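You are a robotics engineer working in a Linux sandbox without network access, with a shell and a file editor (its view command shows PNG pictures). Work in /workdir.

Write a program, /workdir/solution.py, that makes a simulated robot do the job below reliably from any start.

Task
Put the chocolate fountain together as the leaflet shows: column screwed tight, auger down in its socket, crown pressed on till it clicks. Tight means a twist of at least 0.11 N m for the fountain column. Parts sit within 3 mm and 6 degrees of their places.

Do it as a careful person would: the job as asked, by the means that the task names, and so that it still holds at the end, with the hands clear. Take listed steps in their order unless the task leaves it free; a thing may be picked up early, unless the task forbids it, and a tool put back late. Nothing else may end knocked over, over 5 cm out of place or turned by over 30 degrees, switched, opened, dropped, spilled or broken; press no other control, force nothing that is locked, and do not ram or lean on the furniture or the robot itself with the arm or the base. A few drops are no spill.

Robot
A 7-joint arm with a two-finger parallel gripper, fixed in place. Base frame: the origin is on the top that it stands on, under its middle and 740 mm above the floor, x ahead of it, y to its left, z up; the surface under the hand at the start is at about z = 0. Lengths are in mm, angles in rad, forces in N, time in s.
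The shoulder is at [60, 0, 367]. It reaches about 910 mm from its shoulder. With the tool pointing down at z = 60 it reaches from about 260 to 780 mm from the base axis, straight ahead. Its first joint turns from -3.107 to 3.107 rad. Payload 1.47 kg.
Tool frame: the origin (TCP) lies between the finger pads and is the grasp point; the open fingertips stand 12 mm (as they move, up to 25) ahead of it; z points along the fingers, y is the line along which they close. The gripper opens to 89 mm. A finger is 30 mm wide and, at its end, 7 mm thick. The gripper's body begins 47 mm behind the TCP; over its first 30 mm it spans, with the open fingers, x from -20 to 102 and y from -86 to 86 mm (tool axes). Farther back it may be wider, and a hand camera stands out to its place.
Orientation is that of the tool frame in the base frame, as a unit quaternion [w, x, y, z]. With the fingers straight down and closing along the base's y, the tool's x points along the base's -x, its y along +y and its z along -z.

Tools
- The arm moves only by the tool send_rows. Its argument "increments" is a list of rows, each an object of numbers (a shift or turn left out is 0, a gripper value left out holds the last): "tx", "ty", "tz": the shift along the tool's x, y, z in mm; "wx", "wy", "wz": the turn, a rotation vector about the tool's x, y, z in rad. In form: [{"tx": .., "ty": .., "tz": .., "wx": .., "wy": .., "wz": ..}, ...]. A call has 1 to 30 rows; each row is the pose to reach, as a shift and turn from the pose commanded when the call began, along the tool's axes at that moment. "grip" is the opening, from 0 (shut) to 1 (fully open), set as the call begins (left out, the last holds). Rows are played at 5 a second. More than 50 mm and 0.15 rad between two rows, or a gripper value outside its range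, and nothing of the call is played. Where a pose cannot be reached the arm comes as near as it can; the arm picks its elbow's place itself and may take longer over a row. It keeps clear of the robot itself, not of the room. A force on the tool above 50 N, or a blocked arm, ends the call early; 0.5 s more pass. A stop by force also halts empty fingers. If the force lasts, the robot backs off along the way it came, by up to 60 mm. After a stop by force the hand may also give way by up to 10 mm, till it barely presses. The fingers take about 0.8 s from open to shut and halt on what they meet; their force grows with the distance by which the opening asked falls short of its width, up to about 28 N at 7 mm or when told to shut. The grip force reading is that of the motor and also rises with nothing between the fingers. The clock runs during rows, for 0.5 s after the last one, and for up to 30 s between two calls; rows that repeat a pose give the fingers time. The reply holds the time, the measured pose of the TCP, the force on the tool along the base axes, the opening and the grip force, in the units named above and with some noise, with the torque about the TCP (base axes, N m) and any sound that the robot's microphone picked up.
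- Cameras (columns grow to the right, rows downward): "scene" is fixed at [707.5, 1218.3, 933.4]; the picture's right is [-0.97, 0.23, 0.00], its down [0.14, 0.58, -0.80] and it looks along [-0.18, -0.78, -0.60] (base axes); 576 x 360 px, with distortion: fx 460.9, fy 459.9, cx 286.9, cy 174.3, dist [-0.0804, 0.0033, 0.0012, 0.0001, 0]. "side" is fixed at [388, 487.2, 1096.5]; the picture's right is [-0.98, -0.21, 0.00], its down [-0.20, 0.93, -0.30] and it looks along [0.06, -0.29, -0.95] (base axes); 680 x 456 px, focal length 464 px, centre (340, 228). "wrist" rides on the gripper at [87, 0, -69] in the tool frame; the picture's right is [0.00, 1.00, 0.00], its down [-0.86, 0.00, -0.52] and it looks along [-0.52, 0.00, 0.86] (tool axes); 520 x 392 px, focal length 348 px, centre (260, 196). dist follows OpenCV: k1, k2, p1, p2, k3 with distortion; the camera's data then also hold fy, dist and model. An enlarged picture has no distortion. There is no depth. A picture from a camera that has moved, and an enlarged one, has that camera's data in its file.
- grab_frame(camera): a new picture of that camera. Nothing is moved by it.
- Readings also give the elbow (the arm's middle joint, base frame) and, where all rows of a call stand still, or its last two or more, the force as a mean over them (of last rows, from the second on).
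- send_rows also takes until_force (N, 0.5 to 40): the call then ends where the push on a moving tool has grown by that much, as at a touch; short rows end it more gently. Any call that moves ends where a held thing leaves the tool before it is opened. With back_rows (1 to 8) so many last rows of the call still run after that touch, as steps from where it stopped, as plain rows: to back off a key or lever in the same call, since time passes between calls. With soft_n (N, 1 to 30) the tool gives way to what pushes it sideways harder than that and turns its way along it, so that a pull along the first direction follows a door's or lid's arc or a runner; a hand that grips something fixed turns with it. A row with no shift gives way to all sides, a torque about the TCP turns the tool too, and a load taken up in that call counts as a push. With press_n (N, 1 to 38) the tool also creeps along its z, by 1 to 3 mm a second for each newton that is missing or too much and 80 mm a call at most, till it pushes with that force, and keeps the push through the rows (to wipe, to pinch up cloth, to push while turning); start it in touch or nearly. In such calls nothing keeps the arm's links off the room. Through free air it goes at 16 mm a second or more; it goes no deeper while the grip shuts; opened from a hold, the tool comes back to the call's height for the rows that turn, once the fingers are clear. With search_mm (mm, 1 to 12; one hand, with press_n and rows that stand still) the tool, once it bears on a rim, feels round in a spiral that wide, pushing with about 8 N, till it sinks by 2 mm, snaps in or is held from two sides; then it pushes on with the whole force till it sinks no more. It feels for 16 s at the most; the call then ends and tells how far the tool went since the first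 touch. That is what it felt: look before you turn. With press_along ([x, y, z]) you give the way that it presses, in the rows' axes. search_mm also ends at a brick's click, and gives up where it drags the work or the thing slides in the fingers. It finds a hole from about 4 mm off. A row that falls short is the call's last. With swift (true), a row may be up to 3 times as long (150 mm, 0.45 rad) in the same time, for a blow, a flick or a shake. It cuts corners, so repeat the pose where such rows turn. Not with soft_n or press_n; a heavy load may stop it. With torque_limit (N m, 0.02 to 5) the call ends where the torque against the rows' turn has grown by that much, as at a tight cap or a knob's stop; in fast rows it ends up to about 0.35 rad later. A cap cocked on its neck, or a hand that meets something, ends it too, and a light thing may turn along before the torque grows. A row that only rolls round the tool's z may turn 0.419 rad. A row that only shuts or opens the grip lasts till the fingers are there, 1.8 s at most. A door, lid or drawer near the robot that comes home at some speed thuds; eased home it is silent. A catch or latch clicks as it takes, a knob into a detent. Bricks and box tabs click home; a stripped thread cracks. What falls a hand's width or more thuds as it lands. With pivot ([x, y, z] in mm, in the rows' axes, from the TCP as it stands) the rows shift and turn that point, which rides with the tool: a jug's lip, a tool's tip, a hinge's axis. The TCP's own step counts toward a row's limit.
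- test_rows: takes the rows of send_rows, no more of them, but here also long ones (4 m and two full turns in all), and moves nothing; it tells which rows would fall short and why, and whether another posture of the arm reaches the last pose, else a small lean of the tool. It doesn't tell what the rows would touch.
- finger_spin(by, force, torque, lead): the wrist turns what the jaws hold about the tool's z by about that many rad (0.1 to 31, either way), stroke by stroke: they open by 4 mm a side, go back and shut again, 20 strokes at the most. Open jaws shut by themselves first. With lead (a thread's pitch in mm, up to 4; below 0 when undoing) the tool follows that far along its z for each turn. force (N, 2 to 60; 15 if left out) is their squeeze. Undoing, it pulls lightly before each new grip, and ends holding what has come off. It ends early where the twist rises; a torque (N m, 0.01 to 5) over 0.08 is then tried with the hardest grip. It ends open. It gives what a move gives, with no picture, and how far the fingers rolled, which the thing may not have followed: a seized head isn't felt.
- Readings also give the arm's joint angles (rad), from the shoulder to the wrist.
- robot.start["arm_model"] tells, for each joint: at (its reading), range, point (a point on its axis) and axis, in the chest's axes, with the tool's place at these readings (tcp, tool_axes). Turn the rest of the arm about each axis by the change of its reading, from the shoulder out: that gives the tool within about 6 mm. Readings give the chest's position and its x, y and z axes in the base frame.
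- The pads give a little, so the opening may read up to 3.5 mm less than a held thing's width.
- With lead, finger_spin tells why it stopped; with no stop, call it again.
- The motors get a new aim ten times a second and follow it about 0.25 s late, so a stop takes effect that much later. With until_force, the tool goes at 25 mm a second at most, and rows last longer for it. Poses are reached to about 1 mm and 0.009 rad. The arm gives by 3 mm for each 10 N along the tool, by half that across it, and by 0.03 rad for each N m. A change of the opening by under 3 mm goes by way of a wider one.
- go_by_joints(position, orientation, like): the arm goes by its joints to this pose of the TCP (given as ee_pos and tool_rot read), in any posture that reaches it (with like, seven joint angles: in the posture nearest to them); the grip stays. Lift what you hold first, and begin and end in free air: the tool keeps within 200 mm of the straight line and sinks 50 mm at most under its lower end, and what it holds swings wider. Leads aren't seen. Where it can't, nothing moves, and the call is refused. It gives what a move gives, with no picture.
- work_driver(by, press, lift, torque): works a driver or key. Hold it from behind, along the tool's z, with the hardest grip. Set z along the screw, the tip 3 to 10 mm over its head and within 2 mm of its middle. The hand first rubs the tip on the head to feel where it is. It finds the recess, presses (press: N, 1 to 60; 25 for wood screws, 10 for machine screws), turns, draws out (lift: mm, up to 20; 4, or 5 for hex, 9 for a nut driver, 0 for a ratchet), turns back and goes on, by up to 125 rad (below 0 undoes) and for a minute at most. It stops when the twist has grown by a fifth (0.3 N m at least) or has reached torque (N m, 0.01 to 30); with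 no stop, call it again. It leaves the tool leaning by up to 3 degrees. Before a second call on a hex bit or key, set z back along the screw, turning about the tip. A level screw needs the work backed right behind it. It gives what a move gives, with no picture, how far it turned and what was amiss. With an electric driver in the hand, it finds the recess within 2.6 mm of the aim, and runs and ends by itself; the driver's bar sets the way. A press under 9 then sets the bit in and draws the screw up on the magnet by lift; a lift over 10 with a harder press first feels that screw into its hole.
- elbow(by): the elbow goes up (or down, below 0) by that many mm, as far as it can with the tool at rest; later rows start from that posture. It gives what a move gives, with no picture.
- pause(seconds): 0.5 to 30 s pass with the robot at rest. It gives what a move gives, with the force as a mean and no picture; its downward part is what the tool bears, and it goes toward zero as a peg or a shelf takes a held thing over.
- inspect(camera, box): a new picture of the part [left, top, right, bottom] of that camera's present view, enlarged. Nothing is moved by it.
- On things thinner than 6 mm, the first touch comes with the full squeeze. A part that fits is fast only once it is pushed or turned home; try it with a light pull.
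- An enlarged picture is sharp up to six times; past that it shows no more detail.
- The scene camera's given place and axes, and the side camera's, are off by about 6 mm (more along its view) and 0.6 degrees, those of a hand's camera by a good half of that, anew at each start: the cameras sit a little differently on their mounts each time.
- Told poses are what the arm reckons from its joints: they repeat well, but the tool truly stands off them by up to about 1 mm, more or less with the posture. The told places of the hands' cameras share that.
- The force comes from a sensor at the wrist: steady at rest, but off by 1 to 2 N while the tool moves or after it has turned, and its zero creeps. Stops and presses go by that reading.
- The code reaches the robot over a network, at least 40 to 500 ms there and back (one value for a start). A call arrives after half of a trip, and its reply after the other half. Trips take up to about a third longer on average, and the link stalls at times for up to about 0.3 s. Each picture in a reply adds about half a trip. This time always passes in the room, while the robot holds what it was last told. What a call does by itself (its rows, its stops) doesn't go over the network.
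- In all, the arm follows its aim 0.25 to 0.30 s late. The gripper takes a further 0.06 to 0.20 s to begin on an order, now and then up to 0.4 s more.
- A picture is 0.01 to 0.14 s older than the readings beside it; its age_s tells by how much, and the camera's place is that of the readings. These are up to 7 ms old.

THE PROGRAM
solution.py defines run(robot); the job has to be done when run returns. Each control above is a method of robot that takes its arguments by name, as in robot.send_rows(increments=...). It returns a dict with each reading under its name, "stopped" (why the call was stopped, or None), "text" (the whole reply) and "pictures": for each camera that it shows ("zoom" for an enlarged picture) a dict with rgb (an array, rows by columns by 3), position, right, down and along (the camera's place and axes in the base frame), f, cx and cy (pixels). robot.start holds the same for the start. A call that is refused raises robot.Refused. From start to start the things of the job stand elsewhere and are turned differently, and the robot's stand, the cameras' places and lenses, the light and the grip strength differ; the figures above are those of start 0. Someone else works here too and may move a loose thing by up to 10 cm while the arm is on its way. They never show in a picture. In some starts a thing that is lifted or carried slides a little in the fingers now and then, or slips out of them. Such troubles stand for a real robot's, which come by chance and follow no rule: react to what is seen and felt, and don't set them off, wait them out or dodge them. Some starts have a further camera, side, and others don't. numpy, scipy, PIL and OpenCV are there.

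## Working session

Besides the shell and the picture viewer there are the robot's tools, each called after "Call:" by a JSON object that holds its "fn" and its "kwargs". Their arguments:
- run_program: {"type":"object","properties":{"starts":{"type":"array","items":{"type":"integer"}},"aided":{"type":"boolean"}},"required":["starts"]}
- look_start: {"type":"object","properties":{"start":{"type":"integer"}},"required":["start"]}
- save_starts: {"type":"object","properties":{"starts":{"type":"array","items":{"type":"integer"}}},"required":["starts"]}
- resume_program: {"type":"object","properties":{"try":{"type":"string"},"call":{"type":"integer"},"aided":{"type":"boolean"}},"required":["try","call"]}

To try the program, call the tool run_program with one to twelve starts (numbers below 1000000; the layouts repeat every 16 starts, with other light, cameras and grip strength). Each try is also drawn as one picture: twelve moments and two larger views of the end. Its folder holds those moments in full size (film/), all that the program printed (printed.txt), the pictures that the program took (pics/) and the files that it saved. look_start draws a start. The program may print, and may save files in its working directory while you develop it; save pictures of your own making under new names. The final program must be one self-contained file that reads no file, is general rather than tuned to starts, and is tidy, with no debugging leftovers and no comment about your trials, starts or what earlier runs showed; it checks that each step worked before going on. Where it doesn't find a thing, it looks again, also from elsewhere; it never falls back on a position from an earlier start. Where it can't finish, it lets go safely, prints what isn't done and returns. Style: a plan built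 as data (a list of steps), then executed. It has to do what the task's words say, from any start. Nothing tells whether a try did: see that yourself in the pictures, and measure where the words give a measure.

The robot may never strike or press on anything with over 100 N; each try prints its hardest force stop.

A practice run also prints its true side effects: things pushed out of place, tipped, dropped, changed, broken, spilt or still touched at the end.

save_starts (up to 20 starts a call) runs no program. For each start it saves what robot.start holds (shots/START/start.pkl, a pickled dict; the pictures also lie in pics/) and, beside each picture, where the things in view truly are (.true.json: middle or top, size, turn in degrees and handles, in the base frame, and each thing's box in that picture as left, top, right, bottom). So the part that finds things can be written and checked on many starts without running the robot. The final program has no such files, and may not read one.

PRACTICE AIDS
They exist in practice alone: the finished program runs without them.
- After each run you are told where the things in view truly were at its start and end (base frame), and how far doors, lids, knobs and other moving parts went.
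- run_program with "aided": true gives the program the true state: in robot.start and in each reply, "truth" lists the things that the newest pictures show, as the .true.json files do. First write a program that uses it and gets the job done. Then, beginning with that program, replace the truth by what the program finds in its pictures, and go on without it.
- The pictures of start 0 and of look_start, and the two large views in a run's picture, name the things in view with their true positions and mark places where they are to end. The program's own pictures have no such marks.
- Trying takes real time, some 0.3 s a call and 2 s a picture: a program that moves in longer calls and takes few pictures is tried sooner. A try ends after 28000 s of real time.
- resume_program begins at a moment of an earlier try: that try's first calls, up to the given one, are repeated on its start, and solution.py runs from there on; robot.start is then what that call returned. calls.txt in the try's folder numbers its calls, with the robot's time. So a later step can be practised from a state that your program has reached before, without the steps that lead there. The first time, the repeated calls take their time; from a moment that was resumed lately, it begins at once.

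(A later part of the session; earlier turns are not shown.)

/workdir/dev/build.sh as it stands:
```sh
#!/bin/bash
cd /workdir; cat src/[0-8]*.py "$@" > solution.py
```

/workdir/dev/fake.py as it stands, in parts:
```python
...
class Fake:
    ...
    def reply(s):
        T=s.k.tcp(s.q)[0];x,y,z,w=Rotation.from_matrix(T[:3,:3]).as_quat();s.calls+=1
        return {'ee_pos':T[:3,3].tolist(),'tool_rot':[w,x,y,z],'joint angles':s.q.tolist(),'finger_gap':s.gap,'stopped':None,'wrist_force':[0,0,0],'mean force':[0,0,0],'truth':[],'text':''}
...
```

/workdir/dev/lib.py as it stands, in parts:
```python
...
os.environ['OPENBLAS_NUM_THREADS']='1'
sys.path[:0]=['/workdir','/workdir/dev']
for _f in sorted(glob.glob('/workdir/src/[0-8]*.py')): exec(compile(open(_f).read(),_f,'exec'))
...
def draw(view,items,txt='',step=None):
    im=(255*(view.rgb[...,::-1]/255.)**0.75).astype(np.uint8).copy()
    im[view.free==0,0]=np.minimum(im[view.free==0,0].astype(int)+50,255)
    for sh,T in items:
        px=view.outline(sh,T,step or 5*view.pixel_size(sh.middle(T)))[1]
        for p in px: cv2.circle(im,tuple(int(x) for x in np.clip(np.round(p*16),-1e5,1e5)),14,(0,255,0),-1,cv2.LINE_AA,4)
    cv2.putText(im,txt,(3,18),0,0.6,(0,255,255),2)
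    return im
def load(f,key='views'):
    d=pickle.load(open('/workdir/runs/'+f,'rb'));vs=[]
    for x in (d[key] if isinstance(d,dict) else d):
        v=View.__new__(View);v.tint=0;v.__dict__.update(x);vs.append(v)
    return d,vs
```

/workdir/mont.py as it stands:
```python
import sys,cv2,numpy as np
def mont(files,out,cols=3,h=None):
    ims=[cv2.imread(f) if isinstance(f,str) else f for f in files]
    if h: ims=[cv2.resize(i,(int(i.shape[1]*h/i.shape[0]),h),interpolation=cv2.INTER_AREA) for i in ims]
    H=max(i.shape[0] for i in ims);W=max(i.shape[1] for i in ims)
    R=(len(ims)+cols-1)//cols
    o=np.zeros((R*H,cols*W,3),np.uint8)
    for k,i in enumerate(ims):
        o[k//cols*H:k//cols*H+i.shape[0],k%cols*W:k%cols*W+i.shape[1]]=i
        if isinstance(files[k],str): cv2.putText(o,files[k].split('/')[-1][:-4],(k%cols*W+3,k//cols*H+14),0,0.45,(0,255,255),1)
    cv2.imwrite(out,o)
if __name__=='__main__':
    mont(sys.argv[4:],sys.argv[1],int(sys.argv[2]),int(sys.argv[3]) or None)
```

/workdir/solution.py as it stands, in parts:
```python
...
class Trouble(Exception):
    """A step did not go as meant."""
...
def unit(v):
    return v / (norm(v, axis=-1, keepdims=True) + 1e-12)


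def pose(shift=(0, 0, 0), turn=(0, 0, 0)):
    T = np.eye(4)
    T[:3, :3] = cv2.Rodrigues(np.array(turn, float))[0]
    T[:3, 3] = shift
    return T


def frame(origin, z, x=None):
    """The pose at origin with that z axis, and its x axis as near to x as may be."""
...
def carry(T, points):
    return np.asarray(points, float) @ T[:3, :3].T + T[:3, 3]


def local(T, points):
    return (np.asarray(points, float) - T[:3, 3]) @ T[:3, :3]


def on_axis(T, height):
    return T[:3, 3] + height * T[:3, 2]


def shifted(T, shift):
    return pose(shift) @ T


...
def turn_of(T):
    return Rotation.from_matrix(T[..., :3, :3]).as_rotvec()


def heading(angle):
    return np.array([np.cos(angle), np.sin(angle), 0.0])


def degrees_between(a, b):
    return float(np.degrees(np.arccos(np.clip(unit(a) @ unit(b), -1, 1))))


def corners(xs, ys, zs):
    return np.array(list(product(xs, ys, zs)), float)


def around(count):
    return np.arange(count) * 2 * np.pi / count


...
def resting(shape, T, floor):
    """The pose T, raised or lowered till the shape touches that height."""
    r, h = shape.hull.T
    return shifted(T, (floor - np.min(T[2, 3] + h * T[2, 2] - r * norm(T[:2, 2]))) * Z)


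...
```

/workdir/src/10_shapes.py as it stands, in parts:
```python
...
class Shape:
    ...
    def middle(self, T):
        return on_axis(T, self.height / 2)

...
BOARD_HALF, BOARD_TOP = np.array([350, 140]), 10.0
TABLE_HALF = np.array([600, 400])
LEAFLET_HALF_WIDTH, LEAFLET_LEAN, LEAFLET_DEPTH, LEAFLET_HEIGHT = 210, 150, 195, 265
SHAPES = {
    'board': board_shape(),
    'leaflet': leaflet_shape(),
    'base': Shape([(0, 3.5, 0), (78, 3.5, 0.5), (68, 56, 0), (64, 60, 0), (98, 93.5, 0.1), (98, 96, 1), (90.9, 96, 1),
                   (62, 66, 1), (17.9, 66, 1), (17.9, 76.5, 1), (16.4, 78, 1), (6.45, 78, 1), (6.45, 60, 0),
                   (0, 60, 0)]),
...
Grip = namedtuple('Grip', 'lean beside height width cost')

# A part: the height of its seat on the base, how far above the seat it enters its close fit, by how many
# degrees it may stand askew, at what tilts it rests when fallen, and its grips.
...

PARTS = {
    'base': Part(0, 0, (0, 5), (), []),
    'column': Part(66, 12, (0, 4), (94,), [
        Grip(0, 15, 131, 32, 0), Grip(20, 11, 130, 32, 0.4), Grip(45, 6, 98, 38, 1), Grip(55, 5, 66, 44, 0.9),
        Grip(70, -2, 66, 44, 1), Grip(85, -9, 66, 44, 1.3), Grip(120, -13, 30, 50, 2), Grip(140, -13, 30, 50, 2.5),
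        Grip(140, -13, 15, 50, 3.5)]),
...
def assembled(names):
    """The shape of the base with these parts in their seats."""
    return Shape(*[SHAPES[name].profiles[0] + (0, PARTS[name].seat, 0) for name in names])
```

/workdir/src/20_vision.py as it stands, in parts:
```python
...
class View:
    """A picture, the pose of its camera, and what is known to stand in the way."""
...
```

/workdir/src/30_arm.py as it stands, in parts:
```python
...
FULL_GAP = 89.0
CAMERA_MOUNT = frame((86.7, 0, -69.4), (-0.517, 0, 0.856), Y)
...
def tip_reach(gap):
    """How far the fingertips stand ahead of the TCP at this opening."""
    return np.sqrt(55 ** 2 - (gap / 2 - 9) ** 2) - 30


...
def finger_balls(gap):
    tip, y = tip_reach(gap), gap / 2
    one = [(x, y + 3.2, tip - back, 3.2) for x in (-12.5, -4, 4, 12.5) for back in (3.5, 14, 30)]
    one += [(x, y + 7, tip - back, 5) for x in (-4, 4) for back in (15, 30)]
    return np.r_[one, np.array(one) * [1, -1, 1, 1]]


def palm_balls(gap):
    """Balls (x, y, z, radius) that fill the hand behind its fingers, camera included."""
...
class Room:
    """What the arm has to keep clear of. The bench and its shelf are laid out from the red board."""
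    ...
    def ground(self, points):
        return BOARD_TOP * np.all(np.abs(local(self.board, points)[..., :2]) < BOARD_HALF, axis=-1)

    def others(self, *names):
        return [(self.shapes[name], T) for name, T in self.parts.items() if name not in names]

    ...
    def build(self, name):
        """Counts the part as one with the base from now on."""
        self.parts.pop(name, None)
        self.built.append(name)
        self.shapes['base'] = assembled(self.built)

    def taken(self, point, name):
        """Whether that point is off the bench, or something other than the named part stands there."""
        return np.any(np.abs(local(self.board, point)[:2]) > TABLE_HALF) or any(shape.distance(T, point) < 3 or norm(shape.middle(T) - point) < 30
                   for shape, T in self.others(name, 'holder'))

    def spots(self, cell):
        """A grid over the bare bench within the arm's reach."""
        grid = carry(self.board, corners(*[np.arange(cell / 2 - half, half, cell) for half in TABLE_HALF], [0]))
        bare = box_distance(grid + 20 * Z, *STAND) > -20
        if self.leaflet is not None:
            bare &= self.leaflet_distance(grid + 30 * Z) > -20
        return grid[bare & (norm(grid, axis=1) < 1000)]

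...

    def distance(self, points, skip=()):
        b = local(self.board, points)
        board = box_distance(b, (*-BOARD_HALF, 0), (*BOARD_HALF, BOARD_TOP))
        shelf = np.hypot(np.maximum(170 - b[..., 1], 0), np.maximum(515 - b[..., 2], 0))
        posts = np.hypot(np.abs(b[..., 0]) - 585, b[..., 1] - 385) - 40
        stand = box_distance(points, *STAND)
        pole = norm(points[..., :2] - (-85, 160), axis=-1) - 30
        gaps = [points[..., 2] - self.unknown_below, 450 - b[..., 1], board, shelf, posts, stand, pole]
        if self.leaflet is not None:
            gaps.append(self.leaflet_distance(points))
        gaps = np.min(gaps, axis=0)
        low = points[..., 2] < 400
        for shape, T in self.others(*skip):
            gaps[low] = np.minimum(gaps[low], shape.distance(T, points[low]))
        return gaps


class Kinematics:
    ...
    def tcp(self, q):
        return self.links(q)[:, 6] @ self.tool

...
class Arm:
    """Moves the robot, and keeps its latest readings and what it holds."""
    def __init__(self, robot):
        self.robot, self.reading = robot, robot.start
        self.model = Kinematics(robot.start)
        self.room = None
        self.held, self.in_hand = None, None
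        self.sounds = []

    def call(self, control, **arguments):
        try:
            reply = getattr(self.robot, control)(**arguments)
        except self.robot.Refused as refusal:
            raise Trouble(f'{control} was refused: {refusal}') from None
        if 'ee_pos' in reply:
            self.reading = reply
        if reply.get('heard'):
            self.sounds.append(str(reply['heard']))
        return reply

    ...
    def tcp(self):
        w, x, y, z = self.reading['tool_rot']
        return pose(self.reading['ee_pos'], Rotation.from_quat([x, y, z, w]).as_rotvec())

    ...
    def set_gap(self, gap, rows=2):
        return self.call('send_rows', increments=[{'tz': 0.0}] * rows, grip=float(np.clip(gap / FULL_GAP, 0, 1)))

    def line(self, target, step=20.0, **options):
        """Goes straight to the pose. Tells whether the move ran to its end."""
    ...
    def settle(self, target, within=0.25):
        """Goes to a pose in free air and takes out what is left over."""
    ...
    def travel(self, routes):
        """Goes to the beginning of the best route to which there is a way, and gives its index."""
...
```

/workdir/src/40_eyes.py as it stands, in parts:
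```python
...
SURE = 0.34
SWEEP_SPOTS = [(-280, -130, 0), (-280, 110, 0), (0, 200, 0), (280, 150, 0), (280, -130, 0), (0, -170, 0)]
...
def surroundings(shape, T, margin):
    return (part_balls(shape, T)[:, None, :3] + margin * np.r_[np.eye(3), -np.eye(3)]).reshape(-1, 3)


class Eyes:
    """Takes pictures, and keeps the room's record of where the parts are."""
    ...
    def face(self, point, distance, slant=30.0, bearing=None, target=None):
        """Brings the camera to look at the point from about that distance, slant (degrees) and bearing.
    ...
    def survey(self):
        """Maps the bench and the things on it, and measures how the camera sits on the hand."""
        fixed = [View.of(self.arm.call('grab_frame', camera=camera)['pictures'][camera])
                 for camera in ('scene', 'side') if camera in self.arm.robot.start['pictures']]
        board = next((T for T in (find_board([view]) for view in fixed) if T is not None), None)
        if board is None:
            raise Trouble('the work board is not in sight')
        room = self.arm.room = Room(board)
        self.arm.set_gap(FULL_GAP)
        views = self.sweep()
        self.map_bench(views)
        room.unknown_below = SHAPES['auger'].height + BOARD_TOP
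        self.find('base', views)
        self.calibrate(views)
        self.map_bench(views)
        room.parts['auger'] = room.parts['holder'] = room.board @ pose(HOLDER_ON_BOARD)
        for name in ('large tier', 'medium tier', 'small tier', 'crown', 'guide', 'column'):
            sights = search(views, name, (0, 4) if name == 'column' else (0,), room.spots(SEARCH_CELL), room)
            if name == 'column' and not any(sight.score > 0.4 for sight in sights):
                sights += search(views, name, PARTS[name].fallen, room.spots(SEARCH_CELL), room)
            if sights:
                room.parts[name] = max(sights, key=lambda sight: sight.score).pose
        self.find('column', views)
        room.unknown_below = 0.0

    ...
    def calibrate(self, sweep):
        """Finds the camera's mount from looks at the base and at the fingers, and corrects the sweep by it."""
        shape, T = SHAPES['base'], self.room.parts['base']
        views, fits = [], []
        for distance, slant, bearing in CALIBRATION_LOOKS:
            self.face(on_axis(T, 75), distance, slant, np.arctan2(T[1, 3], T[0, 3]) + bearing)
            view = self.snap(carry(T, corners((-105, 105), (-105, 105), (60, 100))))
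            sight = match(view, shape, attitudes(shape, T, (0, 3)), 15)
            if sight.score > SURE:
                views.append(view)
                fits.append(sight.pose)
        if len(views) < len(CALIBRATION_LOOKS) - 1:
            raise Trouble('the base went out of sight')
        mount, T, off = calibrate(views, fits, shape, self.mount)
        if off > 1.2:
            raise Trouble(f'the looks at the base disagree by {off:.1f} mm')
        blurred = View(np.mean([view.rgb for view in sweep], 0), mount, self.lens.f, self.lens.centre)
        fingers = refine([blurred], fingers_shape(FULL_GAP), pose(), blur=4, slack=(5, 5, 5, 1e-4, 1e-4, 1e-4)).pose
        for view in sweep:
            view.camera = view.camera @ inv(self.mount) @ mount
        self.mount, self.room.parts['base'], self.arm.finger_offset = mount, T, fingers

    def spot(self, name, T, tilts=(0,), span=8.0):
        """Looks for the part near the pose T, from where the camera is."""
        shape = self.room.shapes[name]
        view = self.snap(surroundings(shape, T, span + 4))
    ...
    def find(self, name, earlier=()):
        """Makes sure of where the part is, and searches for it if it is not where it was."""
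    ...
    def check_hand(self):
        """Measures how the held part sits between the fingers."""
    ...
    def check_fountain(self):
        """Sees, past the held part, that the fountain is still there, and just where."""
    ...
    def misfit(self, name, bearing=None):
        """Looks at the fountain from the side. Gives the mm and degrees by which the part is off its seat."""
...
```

```bash
cd /workdir && cat > dev/ed.py <<'E'
def sub(f,a,b):
    f='/workdir/'+f;s=open(f).read();assert s.count(a)==1,(f,a,s.count(a));open(f,'w').write(s.replace(a,b))
def between(f,a,b,new):
    f='/workdir/'+f;s=open(f).read();assert s.count(a)==1,(f,a,s.count(a));i=s.index(a);j=s.index(b,i+1) if b else len(s);open(f,'w').write(s[:i]+new+s[j:])
E
python3 - <<'E'
import sys;sys.path[:0]=['/workdir/dev']
from ed import *
sub('src/40_eyes.py','''        for view in sweep:
            view.camera = view.camera @ inv(self.mount) @ mount
        self.mount, self.room.parts['base'], self.arm.finger_offset = mount, T, fingers
''','''        for view in sweep:
            view.camera = view.camera @ inv(self.mount) @ mount
        self.mount = inv(fingers) @ mount
        for view in sweep + views:
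            view.camera = view.camera @ inv(mount) @ self.mount
        self.room.parts['base'] = refine(views, shape, T, blur=2.5).pose
''')
sub('src/40_eyes.py',"        self.find('column', views)\n","")
sub('src/10_shapes.py',"TABLE_HALF = np","HOLDER_ON_BOARD = (-165, 75, BOARD_TOP)\nTABLE_HALF = np")
between('src/10_shapes.py',"# A part: the height","PARTS = {",'''# A part: the height of its seat on the base, how far above the seat it enters its close fit and how far
# above it comes to rest by its own weight, by how many degrees it may stand askew, at what tilts it lies
# when fallen, and its grips.
Part = namedtuple('Part', 'seat entry proud tilts fallen grips')

''')
import re
s=open('/workdir/src/10_shapes.py').read()
s=re.sub(r"'([a-z ]+)': Part\(([\d.]+), (\d+), ",lambda m:f"'{m[1]}': Part({m[2]}, {m[3]}, { {'column':5.7,'crown':1}.get(m[1],0)}, ",s)
open('/workdir/src/10_shapes.py','w').write(s)
E
cat > src/50_job.py <<'E'
# ---------------------------------------------------------------- handling the parts

STAND_OFF = 70.0
CREEP = dict(step=1.5, until_force=4)
GUARDED = dict(step=5, until_force=5)
THREAD_PITCH, TIGHTENING = 3.0, 0.25


def grasp(grip, side, spin):
    """The tool's pose in the part's frame. side 1 has the camera below the leaning tool, -1 above it."""
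    lean, out = side * np.radians(grip.lean), heading(spin)
    corner = frame(grip.height * Z - side * grip.beside * out,
                   np.sin(lean) * out - np.cos(lean) * Z, -np.sin(lean) * Z - np.cos(lean) * out)
    return corner @ pose((-15 * side, 0, -tip_reach(grip.width)))


def open_hand(width):
    return np.r_[finger_balls(width), finger_balls(width + 18), palm_balls(width + 18)]


def backed(tool, far=STAND_OFF):
    return tool @ pose(-far * Z)


class Job:
    """The steps of the plan. Each checks its result, and may be begun anew after a Trouble."""

    def __init__(self, robot):
        self.arm = Arm(robot)
        self.eyes = Eyes(self.arm)

    @property
    def room(self):
        return self.arm.room

    def hover(self, name):
        """How far above its seat the part is clear of the fountain."""
        return self.room.shapes['base'].height + 25 - PARTS[name].seat

    def seat_routes(self, name, in_hand, width, spins):
        """Tool poses that hold the part in its seat, and the routes from above it to them."""
        seat = self.room.seat(name)
        tools = [seat @ pose(turn=spin * Z) @ inv(in_hand) for spin in around(spins)]
        paths = [[shifted(T, rise * seat[:3, 2]) for rise in np.linspace(self.hover(name), 0, 4)] + [backed(T)]
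                 for T in tools]
        return self.arm.routes(paths, open_hand(width), 1.5)

    def lift_of(self, name, T):
        """The shift that frees the part at pose T."""
        above_seat = local(self.room.seat(name), T[:3, 3])
        if norm(above_seat[:2]) < 25:
            return (self.hover(name) - above_seat[2]) * self.room.parts['base'][:3, 2]
        return STAND_OFF * Z

    def pick_routes(self, name, T, to_seat):
        """Ways to grip the part at pose T, as grips and tool poses, and their routes.

        to_seat: only grips with which the part can be put on.
        """
        ways, routes = [], []
        for grip in PARTS[name].grips:
            for side in (1, -1) if grip.lean else (1,):
                cost = grip.cost
                if to_seat:
                    onward = self.seat_routes(name, inv(grasp(grip, side, 0)), grip.width, 12)
                    if not onward:
                        continue
                    cost += onward[0].cost
                tools = [T @ grasp(grip, side, spin) for spin in around(24)]
                paths = [[backed(G), backed(G, STAND_OFF / 2), G, shifted(G, self.lift_of(name, T))] for G in tools]
                routes += [route._replace(index=route.index + len(ways))
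                           for route in self.arm.routes(paths, open_hand(grip.width), 2, cost, skip=(name,))]
                ways += [(grip, G) for G in tools]
        return ways, sorted(routes, key=lambda route: route.cost)

    def pick(self, name):
        """Takes the part up. Tells whether the grip will do for putting it on."""
        arm, room = self.arm, self.room
        ways, routes = self.pick_routes(name, room.parts[name], True)
        will_do = bool(routes)
        if not will_do:
            ways, routes = self.pick_routes(name, room.parts[name], False)
        grip, tool = ways[arm.travel(routes)]
        in_hand = inv(tool) @ room.parts[name]
        for far, span in ((STAND_OFF, 8), (0, 4)):
            if not far:
                arm.set_gap(grip.width + 18)
                arm.settle(backed(tool), 0.6)
                if not arm.line(tool, **GUARDED):
                    arm.line(backed(tool), step=10)
                    raise Trouble(f'the fingers met something on their way to the {name}')
            sight = self.eyes.spot(name, room.parts[name], (0, 4) if far else (0,), span)
            if sight.score < SURE:
                arm.line(backed(arm.tcp, STAND_OFF - far), step=10)
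                raise Trouble(f'the {name} is no longer where it was seen')
            room.parts[name] = sight.pose
            tool = frame(sight.pose[:3, 3], sight.pose[:3, 2], (tool @ in_hand)[:3, 0]) @ inv(in_hand)
        arm.settle(tool, 0.4)
        arm.set_gap(0, 4)
        if not -4 < arm.gap - grip.width < 2:
            gap = arm.gap
            self.release(grip.width)
            raise Trouble(f'the fingers closed to {gap:.0f} mm, not on the {grip.width} mm of the {name}')
        lift = self.lift_of(name, room.parts[name])
        arm.held, arm.in_hand = name, inv(arm.tcp) @ room.parts.pop(name)
        if not arm.line(shifted(arm.tcp, lift), step=5, until_force=12):
            raise Trouble(f'lifting the {name} was stopped: {arm.reading["stopped"]}')
        return will_do

    def note_loss(self):
        """If the fingers have closed on nothing, counts the part as lying somewhere below them."""
        arm = self.arm
        if arm.held and arm.gap < 5:
            name, T = arm.held, arm.tcp @ arm.in_hand
            arm.held, self.room.parts[name] = None, resting(SHAPES[name], T, self.room.ground(T[:3, 3]))
            raise Trouble(f'the {name} slipped out of the fingers')

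    def check_hold(self):
        self.note_loss()
        if not self.eyes.check_hand():
            self.note_loss()
            raise Trouble(f'the {self.arm.held} does not show where it should be held')

    def release(self, width):
        """Opens the fingers and draws them back."""
        arm = self.arm
        if arm.held:
            self.room.parts[arm.held], arm.held = arm.tcp @ arm.in_hand, None
        arm.set_gap(width + 18, 3)
        arm.line(backed(arm.tcp), **GUARDED)

    def above_seat(self):
        return local(self.room.seat(self.arm.held), (self.arm.tcp @ self.arm.in_hand)[:3, 3])[2]

    def over_seat(self, rise):
        """The nearest tool pose that holds the part on the fountain's axis, that far above its seat."""
        seat, in_hand = self.room.seat(self.arm.held), self.arm.in_hand
        return frame(on_axis(seat, rise), seat[:3, 2], (self.arm.tcp @ in_hand)[:3, 0]) @ inv(in_hand)

    def put_on(self, name):
        """Lowers the held part along the fountain's axis till it rests, and lets go of it."""
        arm, part = self.arm, PARTS[name]
        arm.travel(self.seat_routes(name, arm.in_hand, arm.gap, 24))
        hover, axis = self.hover(name), self.room.parts['base'][:3, 2]
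        try:
            for rise, feel in ((hover, None), (part.entry + 6, 0), (part.entry + 6, 3), (part.entry + 6, 5)):
                if rise < self.above_seat() - 10 and not arm.line(self.over_seat(rise), **GUARDED):
                    raise Trouble(f'the {name} met something {self.above_seat():.0f} mm above its seat')
                arm.settle(self.over_seat(rise), 2)
                self.check_hold()
                if not self.eyes.check_fountain():
                    raise Trouble('the fountain is no longer where it was seen')
                arm.settle(self.over_seat(rise))
                if feel is not None and self.lower(name, feel):
                    return self.release(arm.gap)
            raise Trouble(f'the {name} stays {self.above_seat():.0f} mm above its seat')
        except Trouble:
            if arm.held:
                arm.line(shifted(arm.tcp, (hover - self.above_seat()) * axis), step=5, until_force=12)
            raise

    def lower(self, name, feel):
        """Creeps down till the part touches; if that is too soon, feels round by so many mm for the way on."""
        arm, proud = self.arm, PARTS[name].proud
        if arm.line(self.over_seat(proud - 5), **CREEP):
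            return False
        if feel and self.above_seat() > proud + 2.5:
            down = -self.room.parts['base'][:3, 2] @ arm.tcp[:3, :3]
            arm.call('send_rows', increments=[{'tz': 0.0}] * 3, press_n=5, press_along=down.tolist(), search_mm=feel)
        return self.above_seat() < proud + 2.5

    def set_down(self, name):
        """Puts the held part on a free spot of the bench from which it can be taken up better."""
        arm, room, shape = self.arm, self.room, SHAPES[name]
        lean = degrees_between((arm.tcp @ arm.in_hand)[:3, 2], Z)
        lying = min(PARTS[name].fallen, key=lambda tilt: abs(tilt - lean))
        for tilt in (0, lying):
            places, costs = [], []
            for spot, spin in product(room.spots(50), around(12)):
                T = pose(spot, spin * Z) @ pose(turn=np.radians(tilt) * unit(arm.in_hand[1, :3]))
                T = resting(shape, shifted(T, spot - shape.middle(T)), room.ground(spot))
                outline = surroundings(shape, T, 12) * [1, 1, 0]
                free = room.distance(outline + 25 * Z, ground=False).min()
                if free > 30 and 300 < norm(spot) < 700 and np.ptp(room.ground(outline)) == 0 and not any(
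                        room.taken(point, name) for point in spot + corners((-120, 120), (-120, 120), [400])):
                    places.append(T)
                    costs.append(60 / min(free, 120) + norm(spot - arm.tcp[:3, 3]) / 500)
            tools = [T @ inv(arm.in_hand) for T in places]
            paths = [[shifted(G, STAND_OFF * Z), G, backed(G)] for G in tools]
            for route in arm.routes(paths, open_hand(arm.gap), 1.5, np.array(costs))[:12]:
                if self.pick_routes(name, places[route.index], True)[1]:
                    with suppress(NoWay):
                        arm.travel([route])
                        if arm.line(shifted(tools[route.index], 10 * Z), **GUARDED):
                            arm.line(shifted(tools[route.index], -5 * Z), **CREEP)
                        return self.release(arm.gap)
        raise Trouble(f'there is no place to put the {name} down')

    def survey(self):
        self.eyes.survey()

    def place(self, name):
        """Fetches the part and puts it on the fountain."""
        arm, room = self.arm, self.room
        self.note_loss()
        if not arm.held and (name not in room.parts or norm(local(room.seat(name), room.parts[name][:3, 3])) > 10):
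            arm.set_gap(FULL_GAP)
            self.eyes.find(name)
            if not self.pick(name):
                self.check_hold()
                self.set_down(name)
                self.eyes.find(name)
                self.pick(name)
        if arm.held:
            self.check_hold()
            try:
                self.put_on(name)
            except NoWay:
                self.set_down(name)
                raise
        arm.set_gap(FULL_GAP)
        off, askew = self.eyes.misfit(name)
        if off > PARTS[name].proud + 2.5 or askew > 4:
            room.parts.pop(name)
            raise Trouble(f'the {name} is {off:.1f} mm and {askew:.0f} degrees off its seat')
        if not PARTS[name].proud:
            room.build(name)

    def screw(self, name):
        """Turns the column onto its thread till it is tight."""
        arm, room, grip = self.arm, self.room, PARTS[name].grips[0]
        rise = local(room.seat(name), room.parts[name][:3, 3])[2]
        tools = [room.seat(name) @ pose(rise * Z) @ grasp(grip, 1, spin) for spin in around(24)]
        tool = tools[arm.travel(arm.routes([[backed(G), G] for G in tools], open_hand(grip.width), 2, skip=(name,)))]
        arm.settle(backed(tool))
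        sight = self.eyes.spot(name, room.parts[name])
        if sight.score < SURE or norm(local(tool, on_axis(sight.pose, grip.height + 15))[:2]) > 4:
            self.eyes.find('base')
            raise Trouble('the fountain is no longer where it was seen')
        arm.set_gap(grip.width + 18)
        if not arm.line(tool, **GUARDED):
            self.release(grip.width)
            raise Trouble(f'the fingers met something on their way to the {name}')
        arm.settle(tool)
        stop = arm.call('finger_spin', by=20, force=15, lead=THREAD_PITCH, torque=TIGHTENING)['stopped']
        room.parts[name] = arm.tcp @ inv(grasp(grip, 1, 0))
        self.release(grip.width)
        if 'torque asked for' not in str(stop):
            raise Trouble(f'the twist did not rise to {TIGHTENING} N m: {stop}')
        off, askew = self.eyes.misfit(name)
        if off > 1.5 or askew > 2:
            raise Trouble(f'the {name} is {off:.1f} mm and {askew:.0f} degrees off its seat')
        room.build(name)

    def press(self, name):
        """Presses on the crown's rim with the fingertips till it clicks, unless it has clicked already."""
        arm, room, gap = self.arm, self.room, 43
        for force in (8, 16, 30):
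            if arm.clicked:
                break
            grip = Grip(0, 15, SHAPES[name].height + 8, gap, 0)
            tools = [room.seat(name) @ grasp(grip, 1, spin) for spin in around(24)]
            hand = np.r_[finger_balls(gap), palm_balls(gap)]
            tool = tools[arm.travel(arm.routes([[backed(G), G] for G in tools], hand, 2))]
            arm.set_gap(gap)
            if arm.line(tool, **GUARDED):
                arm.line(backed(tool, -10 - force / 3), step=1, until_force=force)
            arm.line(backed(tool), step=10)
        off, askew = self.eyes.misfit(name)
        if not arm.clicked or off > 2 or askew > 4:
            raise Trouble(f'the {name} has not clicked home')
        room.build(name)

    def check(self):
        """Looks at the finished fountain from elsewhere."""
        away = np.arctan2(*(self.arm.tcp[:2, 3] - self.room.parts['base'][:2, 3])[::-1]) + 1.5
        for name in self.room.built[3:]:
            off, askew = self.eyes.misfit(name, away)
            if off > 3 or askew > 6:
                raise Trouble(f'the {name} is {off:.1f} mm and {askew:.0f} degrees off its seat')

    def withdraw(self):
        """Leaves the hand empty and well above the work."""
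        if self.room is not None:
            with suppress(Trouble):
                self.note_loss()
            if self.arm.held:
                self.set_down(self.arm.held)
            self.eyes.face(carry(self.room.board, SWEEP_SPOTS[-1]), 520, 0)


E
cat > src/60_plan.py <<'E'
# ---------------------------------------------------------------- the plan

Step = namedtuple('Step', 'words action arguments')

PLAN = [
    Step('find the parts', Job.survey, ()),
    Step('set the column on the base', Job.place, ('column',)),
    Step('screw the column tight', Job.screw, ('column',)),
    Step('lower the auger into its socket', Job.place, ('auger',)),
    Step('put on the large tier', Job.place, ('large tier',)),
    Step('put on the medium tier', Job.place, ('medium tier',)),
    Step('put on the small tier', Job.place, ('small tier',)),
    Step('set the crown on the column', Job.place, ('crown',)),
    Step('press the crown till it clicks', Job.press, ('crown',)),
    Step('put on the auger guide', Job.place, ('guide',)),
    Step('check the fountain', Job.check, ()),
    Step('take the hand away', Job.withdraw, ()),
]
ATTEMPTS = 7


def carried_out(job, step):
    for _ in range(ATTEMPTS):
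        try:
            step.action(job, *step.arguments)
            return True
        except Trouble as trouble:
            print(f'Trying to {step.words}: {trouble}.')
    return False


def run(robot):
    job = Job(robot)
    for number, step in enumerate(PLAN):
        if not carried_out(job, step):
            carried_out(job, PLAN[-1])
            print('Not done:', '; '.join(left.words for left in PLAN[number:-1]) or step.words)
            return
    print('The fountain is put together.')
E
python3 - <<'E'
import sys;sys.path[:0]=['/workdir/dev']
from ed import *
sub('src/30_arm.py',"        self.sounds = []\n","        self.clicked = False\n")
sub('src/30_arm.py',"""        if reply.get('heard'):
            self.sounds.append(str(reply['heard']))
""","""        self.clicked |= any(sound in str(reply.get('heard')) for sound in ('snap', 'click'))
""")
sub('src/50_job.py',"        arm.held, arm.in_hand = name, inv(arm.tcp) @ room.parts.pop(name)\n","        arm.held, arm.in_hand, arm.clicked = name, inv(arm.tcp) @ room.parts.pop(name), False\n")
sub('src/30_arm.py',"    def distance(self, points, skip=()):","    def distance(self, points, skip=(), ground=True):")
sub('src/30_arm.py',"""        gaps = [points[..., 2] - self.unknown_below, 450 - b[..., 1], board, shelf, posts, stand, pole]
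""","""        gaps = [450 - b[..., 1], shelf, posts, stand, pole]
        if ground:
            gaps += [points[..., 2] - self.unknown_below, board]
""")
E
cat > dev/x_log.py <<'E'


# ---- dev logging
import pickle,time,os,traceback
np.set_printoptions(suppress=True,linewidth=200,precision=1)
_L=open('log.txt','w');_S={'n':0,'arm':None,'view':None}
def _log(*a):
    print('%6.1f'%_S['arm'].reading['time_s'],*a,file=_L,flush=True)
def _desc(T,sh=None): return f"{(sh.middle(T) if sh else T[:3,3])} ax{(np.degrees(T[:2,2]))} t{degrees_between(T[:3,2],Z):.1f}"
def _wrap(cls,name,after=None,before=None):
    f=getattr(cls,name)
    def g(self,*a,**k):
        b=before(self,*a,**k) if before else None
        try: r=f(self,*a,**k)
        except Trouble as e:
            if not getattr(e,'seen',0): e.seen=1;_log('!!',name,e)
            raise
        if after: after(self,r,b,*a,**k)
        return r
    setattr(cls,name,g)
def _call(self,r,b,c,**k):
    _S['arm']=self;_S['calls']=_S.get('calls',0)+1
    extra=[l for l in r['text'].split('\n') if l and ':' not in l and c not in('inspect','grab_frame')]
    if r.get('stopped') or r.get('heard') or extra or 'search_mm' in k: _log('  call',_S['calls'],c,r.get('stopped'),r.get('heard'),extra,r.get('ee_pos'),'F',r.get('wrist_force'),'M',r.get('moment'),'gap',r.get('finger_gap'),r.get('fingers rolled',''))
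_wrap(Arm,'call',_call)
def _snap(self,v,b,points=None):
    _S['n']+=1;os.makedirs('d',exist_ok=True);room=self.room;arm=self.arm
    _S.setdefault('all',[]).append(dict(jpg=cv2.imencode('.png',v.rgb)[1],camera=v.camera.copy(),f=v.f,centre=v.centre,free=np.packbits(v.free),tcp=arm.tcp,gap=arm.gap,q=arm.joints,held=arm.held,in_hand=arm.in_hand,parts=dict(room.parts),built=list(room.built),board=room.board,leaflet=room.leaflet,mount=self.mount,call=_S['calls']))
    d=_S['all'][-1];d['size']=v.size;del d['jpg']
    pickle.dump(_S['all'],open('snaps.pkl','wb'))
_wrap(Eyes,'snap',_snap)
_m=match
def match(*a,**k):
    s=_m(*a,**k);_S.setdefault('sc',[]).append(round(float(s.score),2));return s
_r=refine
def refine(*a,**k):
    s=_r(*a,**k);_S['rs']=round(float(s.score),2);return s
_se=search
def search(views,name,tilts,*a):
    t=time.process_time();r=_se(views,name,tilts,*a);_log(' search',name,tilts,len(views),[(round(float(s.score),2),SHAPES[name].middle(s.pose).round()) for s in r[:2]],'%.0fs'%(time.process_time()-t));return r
_wrap(Eyes,'spot',lambda s,r,b,n,T,*a,**k:_log(f' spot#{_S["n"]}',n,'%.2f'%r.score,_desc(r.pose,SHAPES[n]),'d',SHAPES[n].middle(r.pose)-SHAPES[n].middle(T)))
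_wrap(Eyes,'calibrate',lambda s,r,b,*a:_log(' calib',_S['sc'][-6:],s.mount[:3,3]-CAMERA_MOUNT[:3,3],_desc(s.room.parts['base'])))
_wrap(Eyes,'check_hand',lambda s,r,b:_log(f' hand#{_S["n"]}',r,_S['sc'][-1],'d',s.arm.in_hand[:3,3]-b[:3,3],np.degrees(turn_of(s.arm.in_hand@inv(b))),'y%.1f'%s.arm.in_hand[1,3],'gap',s.arm.gap),lambda s:s.arm.in_hand)
_wrap(Eyes,'check_fountain',lambda s,r,b:_log(f' fount#{_S["n"]}',r,_S['rs'],'d',s.room.parts['base'][:3,3]-b[:3,3]),lambda s:s.room.parts['base'])
_wrap(Eyes,'misfit',lambda s,r,b,n,*a,**k:_log(f' misfit#{_S["n"]}',n,np.array(r),_S['sc'][-2:],_desc(s.room.parts['base'])))
_wrap(Job,'pick',lambda s,r,b,n:_log(' picked',n,r,'lean %.0f'%np.degrees(np.arctan2(-s.arm.in_hand[0,2],-s.arm.in_hand[2,2])),'gap',s.arm.gap))
_wrap(Job,'lower',lambda s,r,b,*a:_log(' lower',a,r,'%.1f'%s.above_seat()))
_wrap(Job,'set_down',lambda s,r,b,n,*a:_log(' set_down',n,_desc(s.room.parts[n],SHAPES[n])))
_co=carried_out
def carried_out(job,step):
    _S['arm']=job.arm;_log('==',step.words,'call',_S.get('calls',0))
    try: return _co(job,step)
    except Exception: _log(traceback.format_exc());raise
E
dev/build.sh dev/x_log.py && python3 -m py_compile solution.py; ls runs/020_start23/pics | head -40 | tr '\n' ' '
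```

```text
000_scene.json 000_scene.png 000_side.json 000_side.png 000_wrist.json 000_wrist.png 004_wrist.json 004_wrist.png 007_wrist.json 007_wrist.png 011_wrist.json 011_wrist.png 015_wrist.json 015_wrist.png 018_wrist.json 018_wrist.png 022_wrist.json 022_wrist.png 026_zoom.json 026_zoom.png 030_zoom.json 030_zoom.png 033_zoom.json 033_zoom.png 038_zoom.json 038_zoom.png 042_zoom.json 042_zoom.png 045_zoom.json 045_zoom.png 
```

Call:
{"fn": "run_program", "kwargs": {"starts": [14,4,1,9]}}

```text
start 14: the program ran to its end; ended at 1175 s after 462 calls; force stops 0; side effects: none; picture: runs/021_start14/film.png
truly, at the start (base frame, mm): fountain base middle [500.0, -230.0, 58.0], turned 180.0 degrees; fountain auger middle [665.0, -330.0, 110.0], turned 180.0 degrees; large fountain tier middle [801.0, -233.0, 28.0], turned 79.0 degrees; medium fountain tier middle [194.0, -310.0, 26.0], turned 166.0 degrees; small fountain tier middle [330.0, -185.0, 24.0], turned 180.0 degrees; auger guide middle [215.0, -180.0, 26.0], turned 180.0 degrees; fountain column middle [342.0, -274.0, 93.0], turned 123.0 degrees; fountain crown middle [649.0, -98.0, 20.0], turned 173.0 degrees; red work board middle [500.0, -255.0, 20.0], turned 180.0 degrees
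truly, at the end (base frame, mm): fountain base middle [500.0, -231.0, 58.0], turned 180.0 degrees; fountain auger middle [580.0, -1.0, 11.0], turned -111.0 degrees; large fountain tier middle [801.0, -234.0, 28.0], turned 79.0 degrees; medium fountain tier middle [194.0, -311.0, 26.0], turned 166.0 degrees; small fountain tier middle [330.0, -186.0, 24.0], turned 180.0 degrees; auger guide middle [215.0, -181.0, 26.0], turned 180.0 degrees; fountain column middle [500.0, -231.0, 159.0], turned 138.0 degrees; fountain crown middle [648.0, -98.0, 20.0], turned 171.0 degrees; red work board middle [500.0, -256.0, 20.0], turned 180.0 degrees
Trying to lower the auger into its socket: the auger stays 16 mm above its seat.
Trying to lower the auger into its socket: the auger stays 16 mm above its seat.
Trying to lower the auger into its socket: the auger stays 16 mm above its seat.
Trying to lower the auger into its socket: the auger stays 16 mm above its seat.
Trying to lower the auger into its socket: the auger stays 16 mm above its seat.
Trying to lower the auger into its socket: the auger stays 16 mm above its seat.
Trying to lower the auger into its socket: the auger stays 17 mm above its seat.
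Not done: lower the auger into its socket; put on the large tier; put on the medium tier; put on the small tier; set the crown on the column; press the crown till it clicks; put on the auger guide; check the fountain

start 4: the program ran to its end; ended at 1097 s after 475 calls; force stops 0; side effects: none; picture: runs/021_start4/film.png
truly, at the start (base frame, mm): fountain base middle [400.0, -230.0, 58.0], turned 180.0 degrees; fountain auger middle [565.0, -330.0, 110.0], turned 180.0 degrees; large fountain tier middle [704.0, -184.0, 28.0], turned -146.0 degrees; medium fountain tier middle [202.0, -339.0, 26.0], turned 95.0 degrees; small fountain tier middle [59.0, -349.0, 24.0], turned 112.0 degrees; auger guide middle [169.0, -239.0, 26.0], turned -96.0 degrees; fountain column middle [454.0, -374.0, 93.0], turned 159.0 degrees; fountain crown middle [239.0, -145.0, 25.0], turned -118.0 degrees; red work board middle [400.0, -255.0, 20.0], turned 180.0 degrees
truly, at the end (base frame, mm): fountain base middle [399.0, -230.0, 58.0], turned 180.0 degrees; fountain auger middle [380.0, -41.0, 11.0], turned 96.0 degrees; large fountain tier middle [703.0, -184.0, 28.0], turned -146.0 degrees; medium fountain tier middle [201.0, -339.0, 26.0], turned 95.0 degrees; small fountain tier middle [58.0, -349.0, 24.0], turned 112.0 degrees; auger guide middle [168.0, -239.0, 26.0], turned -96.0 degrees; fountain column middle [399.0, -230.0, 159.0], turned 120.0 degrees; fountain crown middle [238.0, -145.0, 25.0], turned -118.0 degrees
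Trying to set the column on the base: there is no place to put the column down.
Trying to lower the auger into its socket: the auger stays 16 mm above its seat.
Trying to lower the auger into its socket: the auger stays 16 mm above its seat.
Trying to lower the auger into its socket: the auger stays 16 mm above its seat.
Trying to lower the auger into its socket: the auger stays 16 mm above its seat.
Trying to lower the auger into its socket: the auger stays 16 mm above its seat.
Trying to lower the auger into its socket: the auger stays 21 mm above its seat.
Trying to lower the auger into its socket: the auger stays 8 mm above its seat.
Not done: lower the auger into its socket; put on the large tier; put on the medium tier; put on the small tier; set the crown on the column; press the crown till it clicks; put on the auger guide; check the fountain

start 1: the program ran to its end; ended at 1062 s after 481 calls; force stops 0; side effects: none; picture: runs/021_start1/film.png
truly, at the start (base frame, mm): fountain base middle [415.0, -191.0, 58.0], turned -88.0 degrees; fountain auger middle [590.0, -324.0, 110.0], turned -179.0 degrees; large fountain tier middle [677.0, -219.0, 28.0], turned 92.0 degrees; medium fountain tier middle [129.0, -280.0, 26.0], turned 167.0 degrees; small fountain tier middle [239.0, -126.0, 24.0], turned 79.0 degrees; auger guide middle [262.0, -313.0, 26.0], turned -145.0 degrees; fountain column middle [412.0, -376.0, 93.0], turned 32.0 degrees; fountain crown middle [703.0, -340.0, 25.0], turned 89.0 degrees; red work board middle [423.0, -253.0, 20.0], turned -179.0 degrees
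truly, at the end (base frame, mm): fountain base middle [415.0, -192.0, 58.0], turned -88.0 degrees; fountain auger middle [523.0, -61.0, 17.0], turned -154.0 degrees; large fountain tier middle [677.0, -220.0, 28.0], turned 92.0 degrees; medium fountain tier middle [129.0, -280.0, 26.0], turned 167.0 degrees; small fountain tier middle [239.0, -127.0, 24.0], turned 79.0 degrees; auger guide middle [262.0, -313.0, 26.0], turned -145.0 degrees; fountain column middle [415.0, -192.0, 159.0], turned 32.0 degrees; fountain crown middle [703.0, -340.0, 25.0], turned 89.0 degrees; red work board middle [423.0, -254.0, 20.0], turned -179.0 degrees
Trying to lower the auger into its socket: the auger stays 3 mm above its seat.
Trying to lower the auger into its socket: the auger stays 3 mm above its seat.
Trying to lower the auger into its socket: the auger stays 3 mm above its seat.
Trying to lower the auger into its socket: the auger stays 3 mm above its seat.
Trying to lower the auger into its socket: the auger stays 3 mm above its seat.
Trying to lower the auger into its socket: the auger stays 3 mm above its seat.
Trying to lower the auger into its socket: the auger stays 3 mm above its seat.
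Not done: lower the auger into its socket; put on the large tier; put on the medium tier; put on the small tier; set the crown on the column; press the crown till it clicks; put on the auger guide; check the fountain

start 9: the program ran to its end; ended at 1080 s after 553 calls; force stops 0; side effects: none; picture: runs/021_start9/film.png
truly, at the start (base frame, mm): fountain base middle [450.0, -180.0, 58.0], turned -180.0 degrees; fountain auger middle [615.0, -280.0, 110.0], turned 180.0 degrees; large fountain tier middle [732.0, -270.0, 28.0], turned 161.0 degrees; medium fountain tier middle [68.0, -262.0, 22.0], turned 25.0 degrees; small fountain tier middle [281.0, -66.0, 24.0], turned -126.0 degrees; auger guide middle [279.0, -237.0, 26.0], turned -60.0 degrees; fountain column middle [289.0, -326.0, 93.0], turned 98.0 degrees; fountain crown middle [599.0, -26.0, 15.0], turned 34.0 degrees; red work board middle [450.0, -205.0, 20.0], turned -180.0 degrees
truly, at the end (base frame, mm): fountain base middle [450.0, -180.0, 58.0], turned 180.0 degrees; fountain auger middle [450.0, -180.0, 170.0], turned 131.0 degrees; large fountain tier middle [450.0, -180.0, 136.0], turned 71.0 degrees; medium fountain tier middle [-26.0, -329.0, 16.0], turned -39.0 degrees; small fountain tier middle [281.0, -66.0, 24.0], turned -126.0 degrees; auger guide middle [279.0, -237.0, 26.0], turned -60.0 degrees; fountain column middle [450.0, -180.0, 159.0], turned 113.0 degrees; fountain crown middle [599.0, -26.0, 15.0], turned 34.0 degrees
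Trying to lower the auger into its socket: the auger stays 16 mm above its seat.
Trying to lower the auger into its socket: the auger stays 16 mm above its seat.
Trying to lower the auger into its socket: the auger stays 16 mm above its seat.
Trying to put on the medium tier: there is no free way for the arm.
Trying to put on the medium tier: there is no free way for the arm.
Trying to put on the medium tier: the medium tier is no longer where it was seen.
Trying to put on the medium tier: there is no free way for the arm.
Trying to put on the medium tier: there is no free way for the arm.
Trying to put on the medium tier: there is no free way for the arm.
Trying to put on the medium tier: there is no free way for the arm.
Trying to take the hand away: there is no free way for the arm.
Trying to take the hand away: there is no free way for the arm.
Trying to take the hand away: there is no free way for the arm.
Trying to take the hand away: there is no free way for the arm.
Trying to take the hand away: there is no free way for the arm.
Trying to take the hand away: there is no free way for the arm.
Trying to take the hand away: there is no free way for the arm.
Not done: put on the medium tier; put on the small tier; set the crown on the column; press the crown till it clicks; put on the auger guide; check the fountain
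```

```bash
cd /workdir && head -60 runs/021_start14/log.txt | cut -c1-260
```

```text
   0.0 == find the parts call 0
  38.9  search base (0, 5) 6 [(0.39, array([ 498., -229.,   53.])), (0.39, array([ 498., -229.,   53.]))] 3s
  49.6  spot#7 base 0.80 [ 500.5 -226.6   55.6] ax[-0.1 -0.3] t0.3 d [2.1 2.3 2.4]
  84.0  calib [0.78, 0.87, 0.75, 0.81, 0.81, 0.84] [ 1.3 -1.9 -2.6] [ 499.5 -230.2   10. ] ax[0.1 0. ] t0.1
  84.0  search large tier (0,) 6 [(0.58, array([ 801., -233.,   27.])), (0.58, array([ 801., -233.,   27.]))] 2s
  84.0  search medium tier (0,) 6 [(0.61, array([ 194., -310.,   26.])), (0.26, array([ 330., -190.,   27.]))] 2s
  84.0  search small tier (0,) 6 [(0.63, array([ 330., -186.,   24.])), (0.63, array([ 330., -186.,   24.]))] 2s
  84.0  search crown (0,) 6 [(0.37, array([647., -97.,  15.])), (0.26, array([ 669., -332.,   22.]))] 2s
  84.0  search guide (0,) 6 [(0.39, array([ 215., -181.,   26.])), (0.14, array([ 234., -169.,   27.]))] 2s
  84.0  search column (0, 4) 6 [(0.5, array([ 342., -275.,   93.])), (0.18, array([ 335., -265.,   93.]))] 2s
  84.0 == set the column on the base call 46
 104.5  spot#14 column 0.68 [ 340.7 -273.3   92.6] ax[-0.1 -0.1] t0.1 d [-1.1  1.6 -0. ]
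 109.8  spot#15 column 0.77 [ 342.  -273.7   92.7] ax[-0.  -0.1] t0.1 d [ 1.3 -0.4  0.2]
 121.8  spot#16 column 0.78 [ 341.8 -273.6   92.4] ax[-0.1 -0.1] t0.1 d [-0.2  0.1 -0.3]
 133.2  picked column True lean -0 gap 31.4
 134.6  hand#17 True 0.79 d [ 0.2 -0.1 -0.2] [ 0.1 -0.   0. ] y0.4 gap 31.4
 141.4  hand#18 True 0.79 d [ 1.3 -0.  -0.1] [-0.   0.5 -0. ] y0.4 gap 31.4
 143.8  fount#19 True 0.83 d [ 0.2  0.1 -0. ]
 153.3  hand#20 True 0.75 d [-0.  0.  0.] [-0. -0.  0.] y0.4 gap 31.4
 155.7  fount#21 True 0.85 d [ 0.3 -0.1 -0. ]
 163.3   call 85 send_rows stopped in row 10: the force on the tool changed by as much as was asked; the commanded pose now lies on the row's line, as far along as the tool got None [] [499.7, -229.8, 237.9] F [0.3, -0.2, -2.5] M [0.05, -0.03, 0.02] gap 31.4 
 163.3  lower ('column', 0) True 6.4
 178.3  misfit#23 column [6.2 0.1] [0.69, 0.73] [ 499.6 -230.8   10.1] ax[0.1 0.1] t0.1
 178.3 == screw the column tight call 93
 186.9  spot#24 column 0.73 [ 499.7 -229.8  164.9] ax[ 0.  -0.2] t0.2 d [ 0.   0.  -0.1]
 257.0   call 105 finger_spin the twist at the wrist rose to the torque asked for None [] [500.0, -230.4, 231.5] F [-0.1, -0.3, 0.3] M [0.04, -0.02, 0.0] gap 47.5 12.27
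 269.8  misfit#26 column [0.2 0.1] [0.7, 0.72] [ 499.3 -230.2   10.1] ax[0.1 0.1] t0.1
 269.8 == lower the auger into its socket call 112
 277.1  spot#27 auger 0.46 [ 664.1 -330.7  110.9] ax[-0.   0.9] t0.9 d [-0.5 -0.9  0.9]
 282.1  spot#28 auger 0.51 [ 664.6 -330.2  111.5] ax[0.1 0.1] t0.1 d [0.5 0.6 0.6]
 294.4  spot#29 auger 0.62 [ 664.5 -328.8  112.4] ax[0.  0.9] t0.9 d [-0.1  1.3  0.9]
 305.3  picked auger True lean -0 gap 11.9
 306.9  hand#30 True 0.6 d [ 0.3 -0.5 -0.8] [ 0.2 -0.3 -0. ] y0.1 gap 11.9
 313.1  hand#31 True 0.61 d [ 0.1 -0.   0.2] [ 0.   0.1 -0. ] y0.1 gap 11.9
 315.5  fount#32 True 0.72 d [-0.7  0.1 -0. ]
 324.2  hand#33 True 0.6 d [ 0.  -0.1 -0.2] [ 0. -0. -0.] y-0.0 gap 11.9
 326.7  fount#34 True 0.75 d [ 0.6 -0.3 -0. ]
 348.8   call 153 send_rows stopped in row 16: the force on the tool changed by as much as was asked; the commanded pose now lies on the row's line, as far along as the tool got None [] [499.3, -230.9, 327.8] F [1.0, 1.8, -1.1] M [0.05, -0.1, 0.02] gap 11.9 
 348.8  lower ('auger', 0) False 56.7
 352.6  hand#35 True 0.6 d [1.8 0.3 0.1] [-0.1  0.6 -0. ] y0.3 gap 11.9
 354.9  fount#36 True 0.77 d [ 0.5  0.1 -0. ]
 376.7   call 164 send_rows stopped in row 14: the force on the tool changed by as much as was asked; the commanded pose now lies on the row's line, as far along as the tool got None [] [500.6, -230.9, 331.9] F [-0.2, 1.4, -1.1] M [0.06, 0.0, -0.01] gap 11.9 
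 383.5   call 165 send_rows stopped in row 3: it sank and bears again, or is held from two sides; the commanded pose is now the measured one None [] [499.7, -228.4, 287.5] F [0.3, 0.2, 0.2] M [0.04, -0.05, 0.0] gap 11.9 
 383.5  lower ('auger', 3) False 16.4
 387.7  hand#37 True 0.61 d [ 2.8 -0.5 -0.1] [ 0.1  0.8 -0. ] y-0.2 gap 11.9
 390.1  fount#38 True 0.74 d [-0.3  0.5 -0. ]
 414.2   call 176 send_rows stopped in row 26: the force on the tool changed by as much as was asked; the commanded pose now lies on the row's line, as far along as the tool got None [] [499.8, -229.7, 313.0] F [-0.9, 1.1, -0.7] M [0.02, 0.03, 0.0] gap 11.9 
 419.7   call 177 send_rows stopped in row 3: it sank and bears again, or is held from two sides; the commanded pose is now the measured one None [] [499.4, -228.6, 287.3] F [-0.1, 0.0, 0.7] M [0.0, 0.0, 0.0] gap 11.9 
 419.7  lower ('auger', 5) False 16.2
 430.7  hand#39 True 0.63 d [ 0.1 -0.2 -0.1] [ 0.1  0.  -0. ] y-0.4 gap 11.9
 434.4  hand#40 True 0.63 d [-0.   0.1  0. ] [-0. -0. -0.] y-0.4 gap 11.9
 436.8  fount#41 True 0.73 d [-0. -0. -0.]
 445.8  hand#42 True 0.62 d [ 0.  0. -0.] [ 0.  0. -0.] y-0.3 gap 11.9
 448.0  fount#43 True 0.74 d [ 0.1 -0.1 -0. ]
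 472.1   call 200 send_rows stopped in row 25: the force on the tool changed by as much as was asked; the commanded pose now lies on the row's line, as far along as the tool got None [] [499.9, -229.9, 314.4] F [-0.6, 1.0, -0.8] M [0.09, 0.01, 0.01] gap 11.9 
 472.1  lower ('auger', 0) False 43.3
 475.8  hand#44 True 0.61 d [1.4 0.  0. ] [-0.   0.4 -0. ] y-0.3 gap 11.9
 478.3  fount#45 True 0.71 d [-0.4  0.1 -0. ]
 502.1   call 211 send_rows stopped in row 26: the force on the tool changed by as much as was asked; the commanded pose now lies on the row's line, as far along as the tool got None [] [499.8, -229.5, 314.0] F [-0.4, 1.5, -0.7] M [0.1, -0.01, -0.01] gap 11.9 
 508.2   call 212 send_rows stopped in row 3: it sank and bears again, or is held from two sides; the commanded pose is now the measured one None [] [499.8, -227.9, 287.4] F [-0.4, 0.1, 0.2] M [0.01, -0.02, 0.0] gap 11.9 
```

```bash
cd /workdir && cat >> dev/lib.py <<'E'
def snaps(run):
    d=pickle.load(open(f'/workdir/runs/{run}/snaps.pkl','rb'))
    fs=[f for f in sorted(glob.glob(f'/workdir/runs/{run}/pics/*.png')) if ('wrist' in f or 'zoom' in f) and '/000_' not in f]
    for x,f in zip(d,fs): x['file']=f
    assert len(fs)==len(d),(len(fs),len(d))
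    return [None]+d
def view_of(x):
    v=View(cv2.imread(x['file'])[...,::-1].copy(),x['camera'],x['f'],x['centre'])
    v.free=np.unpackbits(x['free'])[:v.free.size].reshape(v.free.shape);return v
def room_of(x):
    r=Room(x['board']);r.leaflet=x['leaflet'];r.parts=dict(x['parts']);r.built=list(x['built']);r.shapes['base']=assembled(r.built);r.unknown_below=0;return r
def sheet(ims,cols,out='a'):
    ims=[cv2.copyMakeBorder(i[:392,:576],0,392-min(392,i.shape[0]),0,576-min(576,i.shape[1]),0) for i in ims]
    ims+=[ims[0]*0]*(-len(ims)%cols)
    cv2.imwrite(f'/workdir/v/{out}.png',np.vstack([np.hstack(ims[i:i+cols]) for i in range(0,len(ims),cols)]))
E
cat > dev/sn.py <<'E'
from lib import *
S=snaps(sys.argv[1]);ims=[]
for a in sys.argv[2:]:
    n=int(a.rstrip('r'));x=S[n];y=S[min(n+1,len(S)-1)];v=view_of(x);r=room_of(x)
    items=r.others()+([(SHAPES[x['held']],x['tcp']@(y if y['held'] else x)['in_hand'])] if x['held'] else [])
    ims.append(draw(v,[] if 'r' in a else items,a))
sheet(ims,min(3,len(ims)))
E
python3 dev/sn.py 021_start14 27 28 29 30 30r 38
```

```text
(no output)
```

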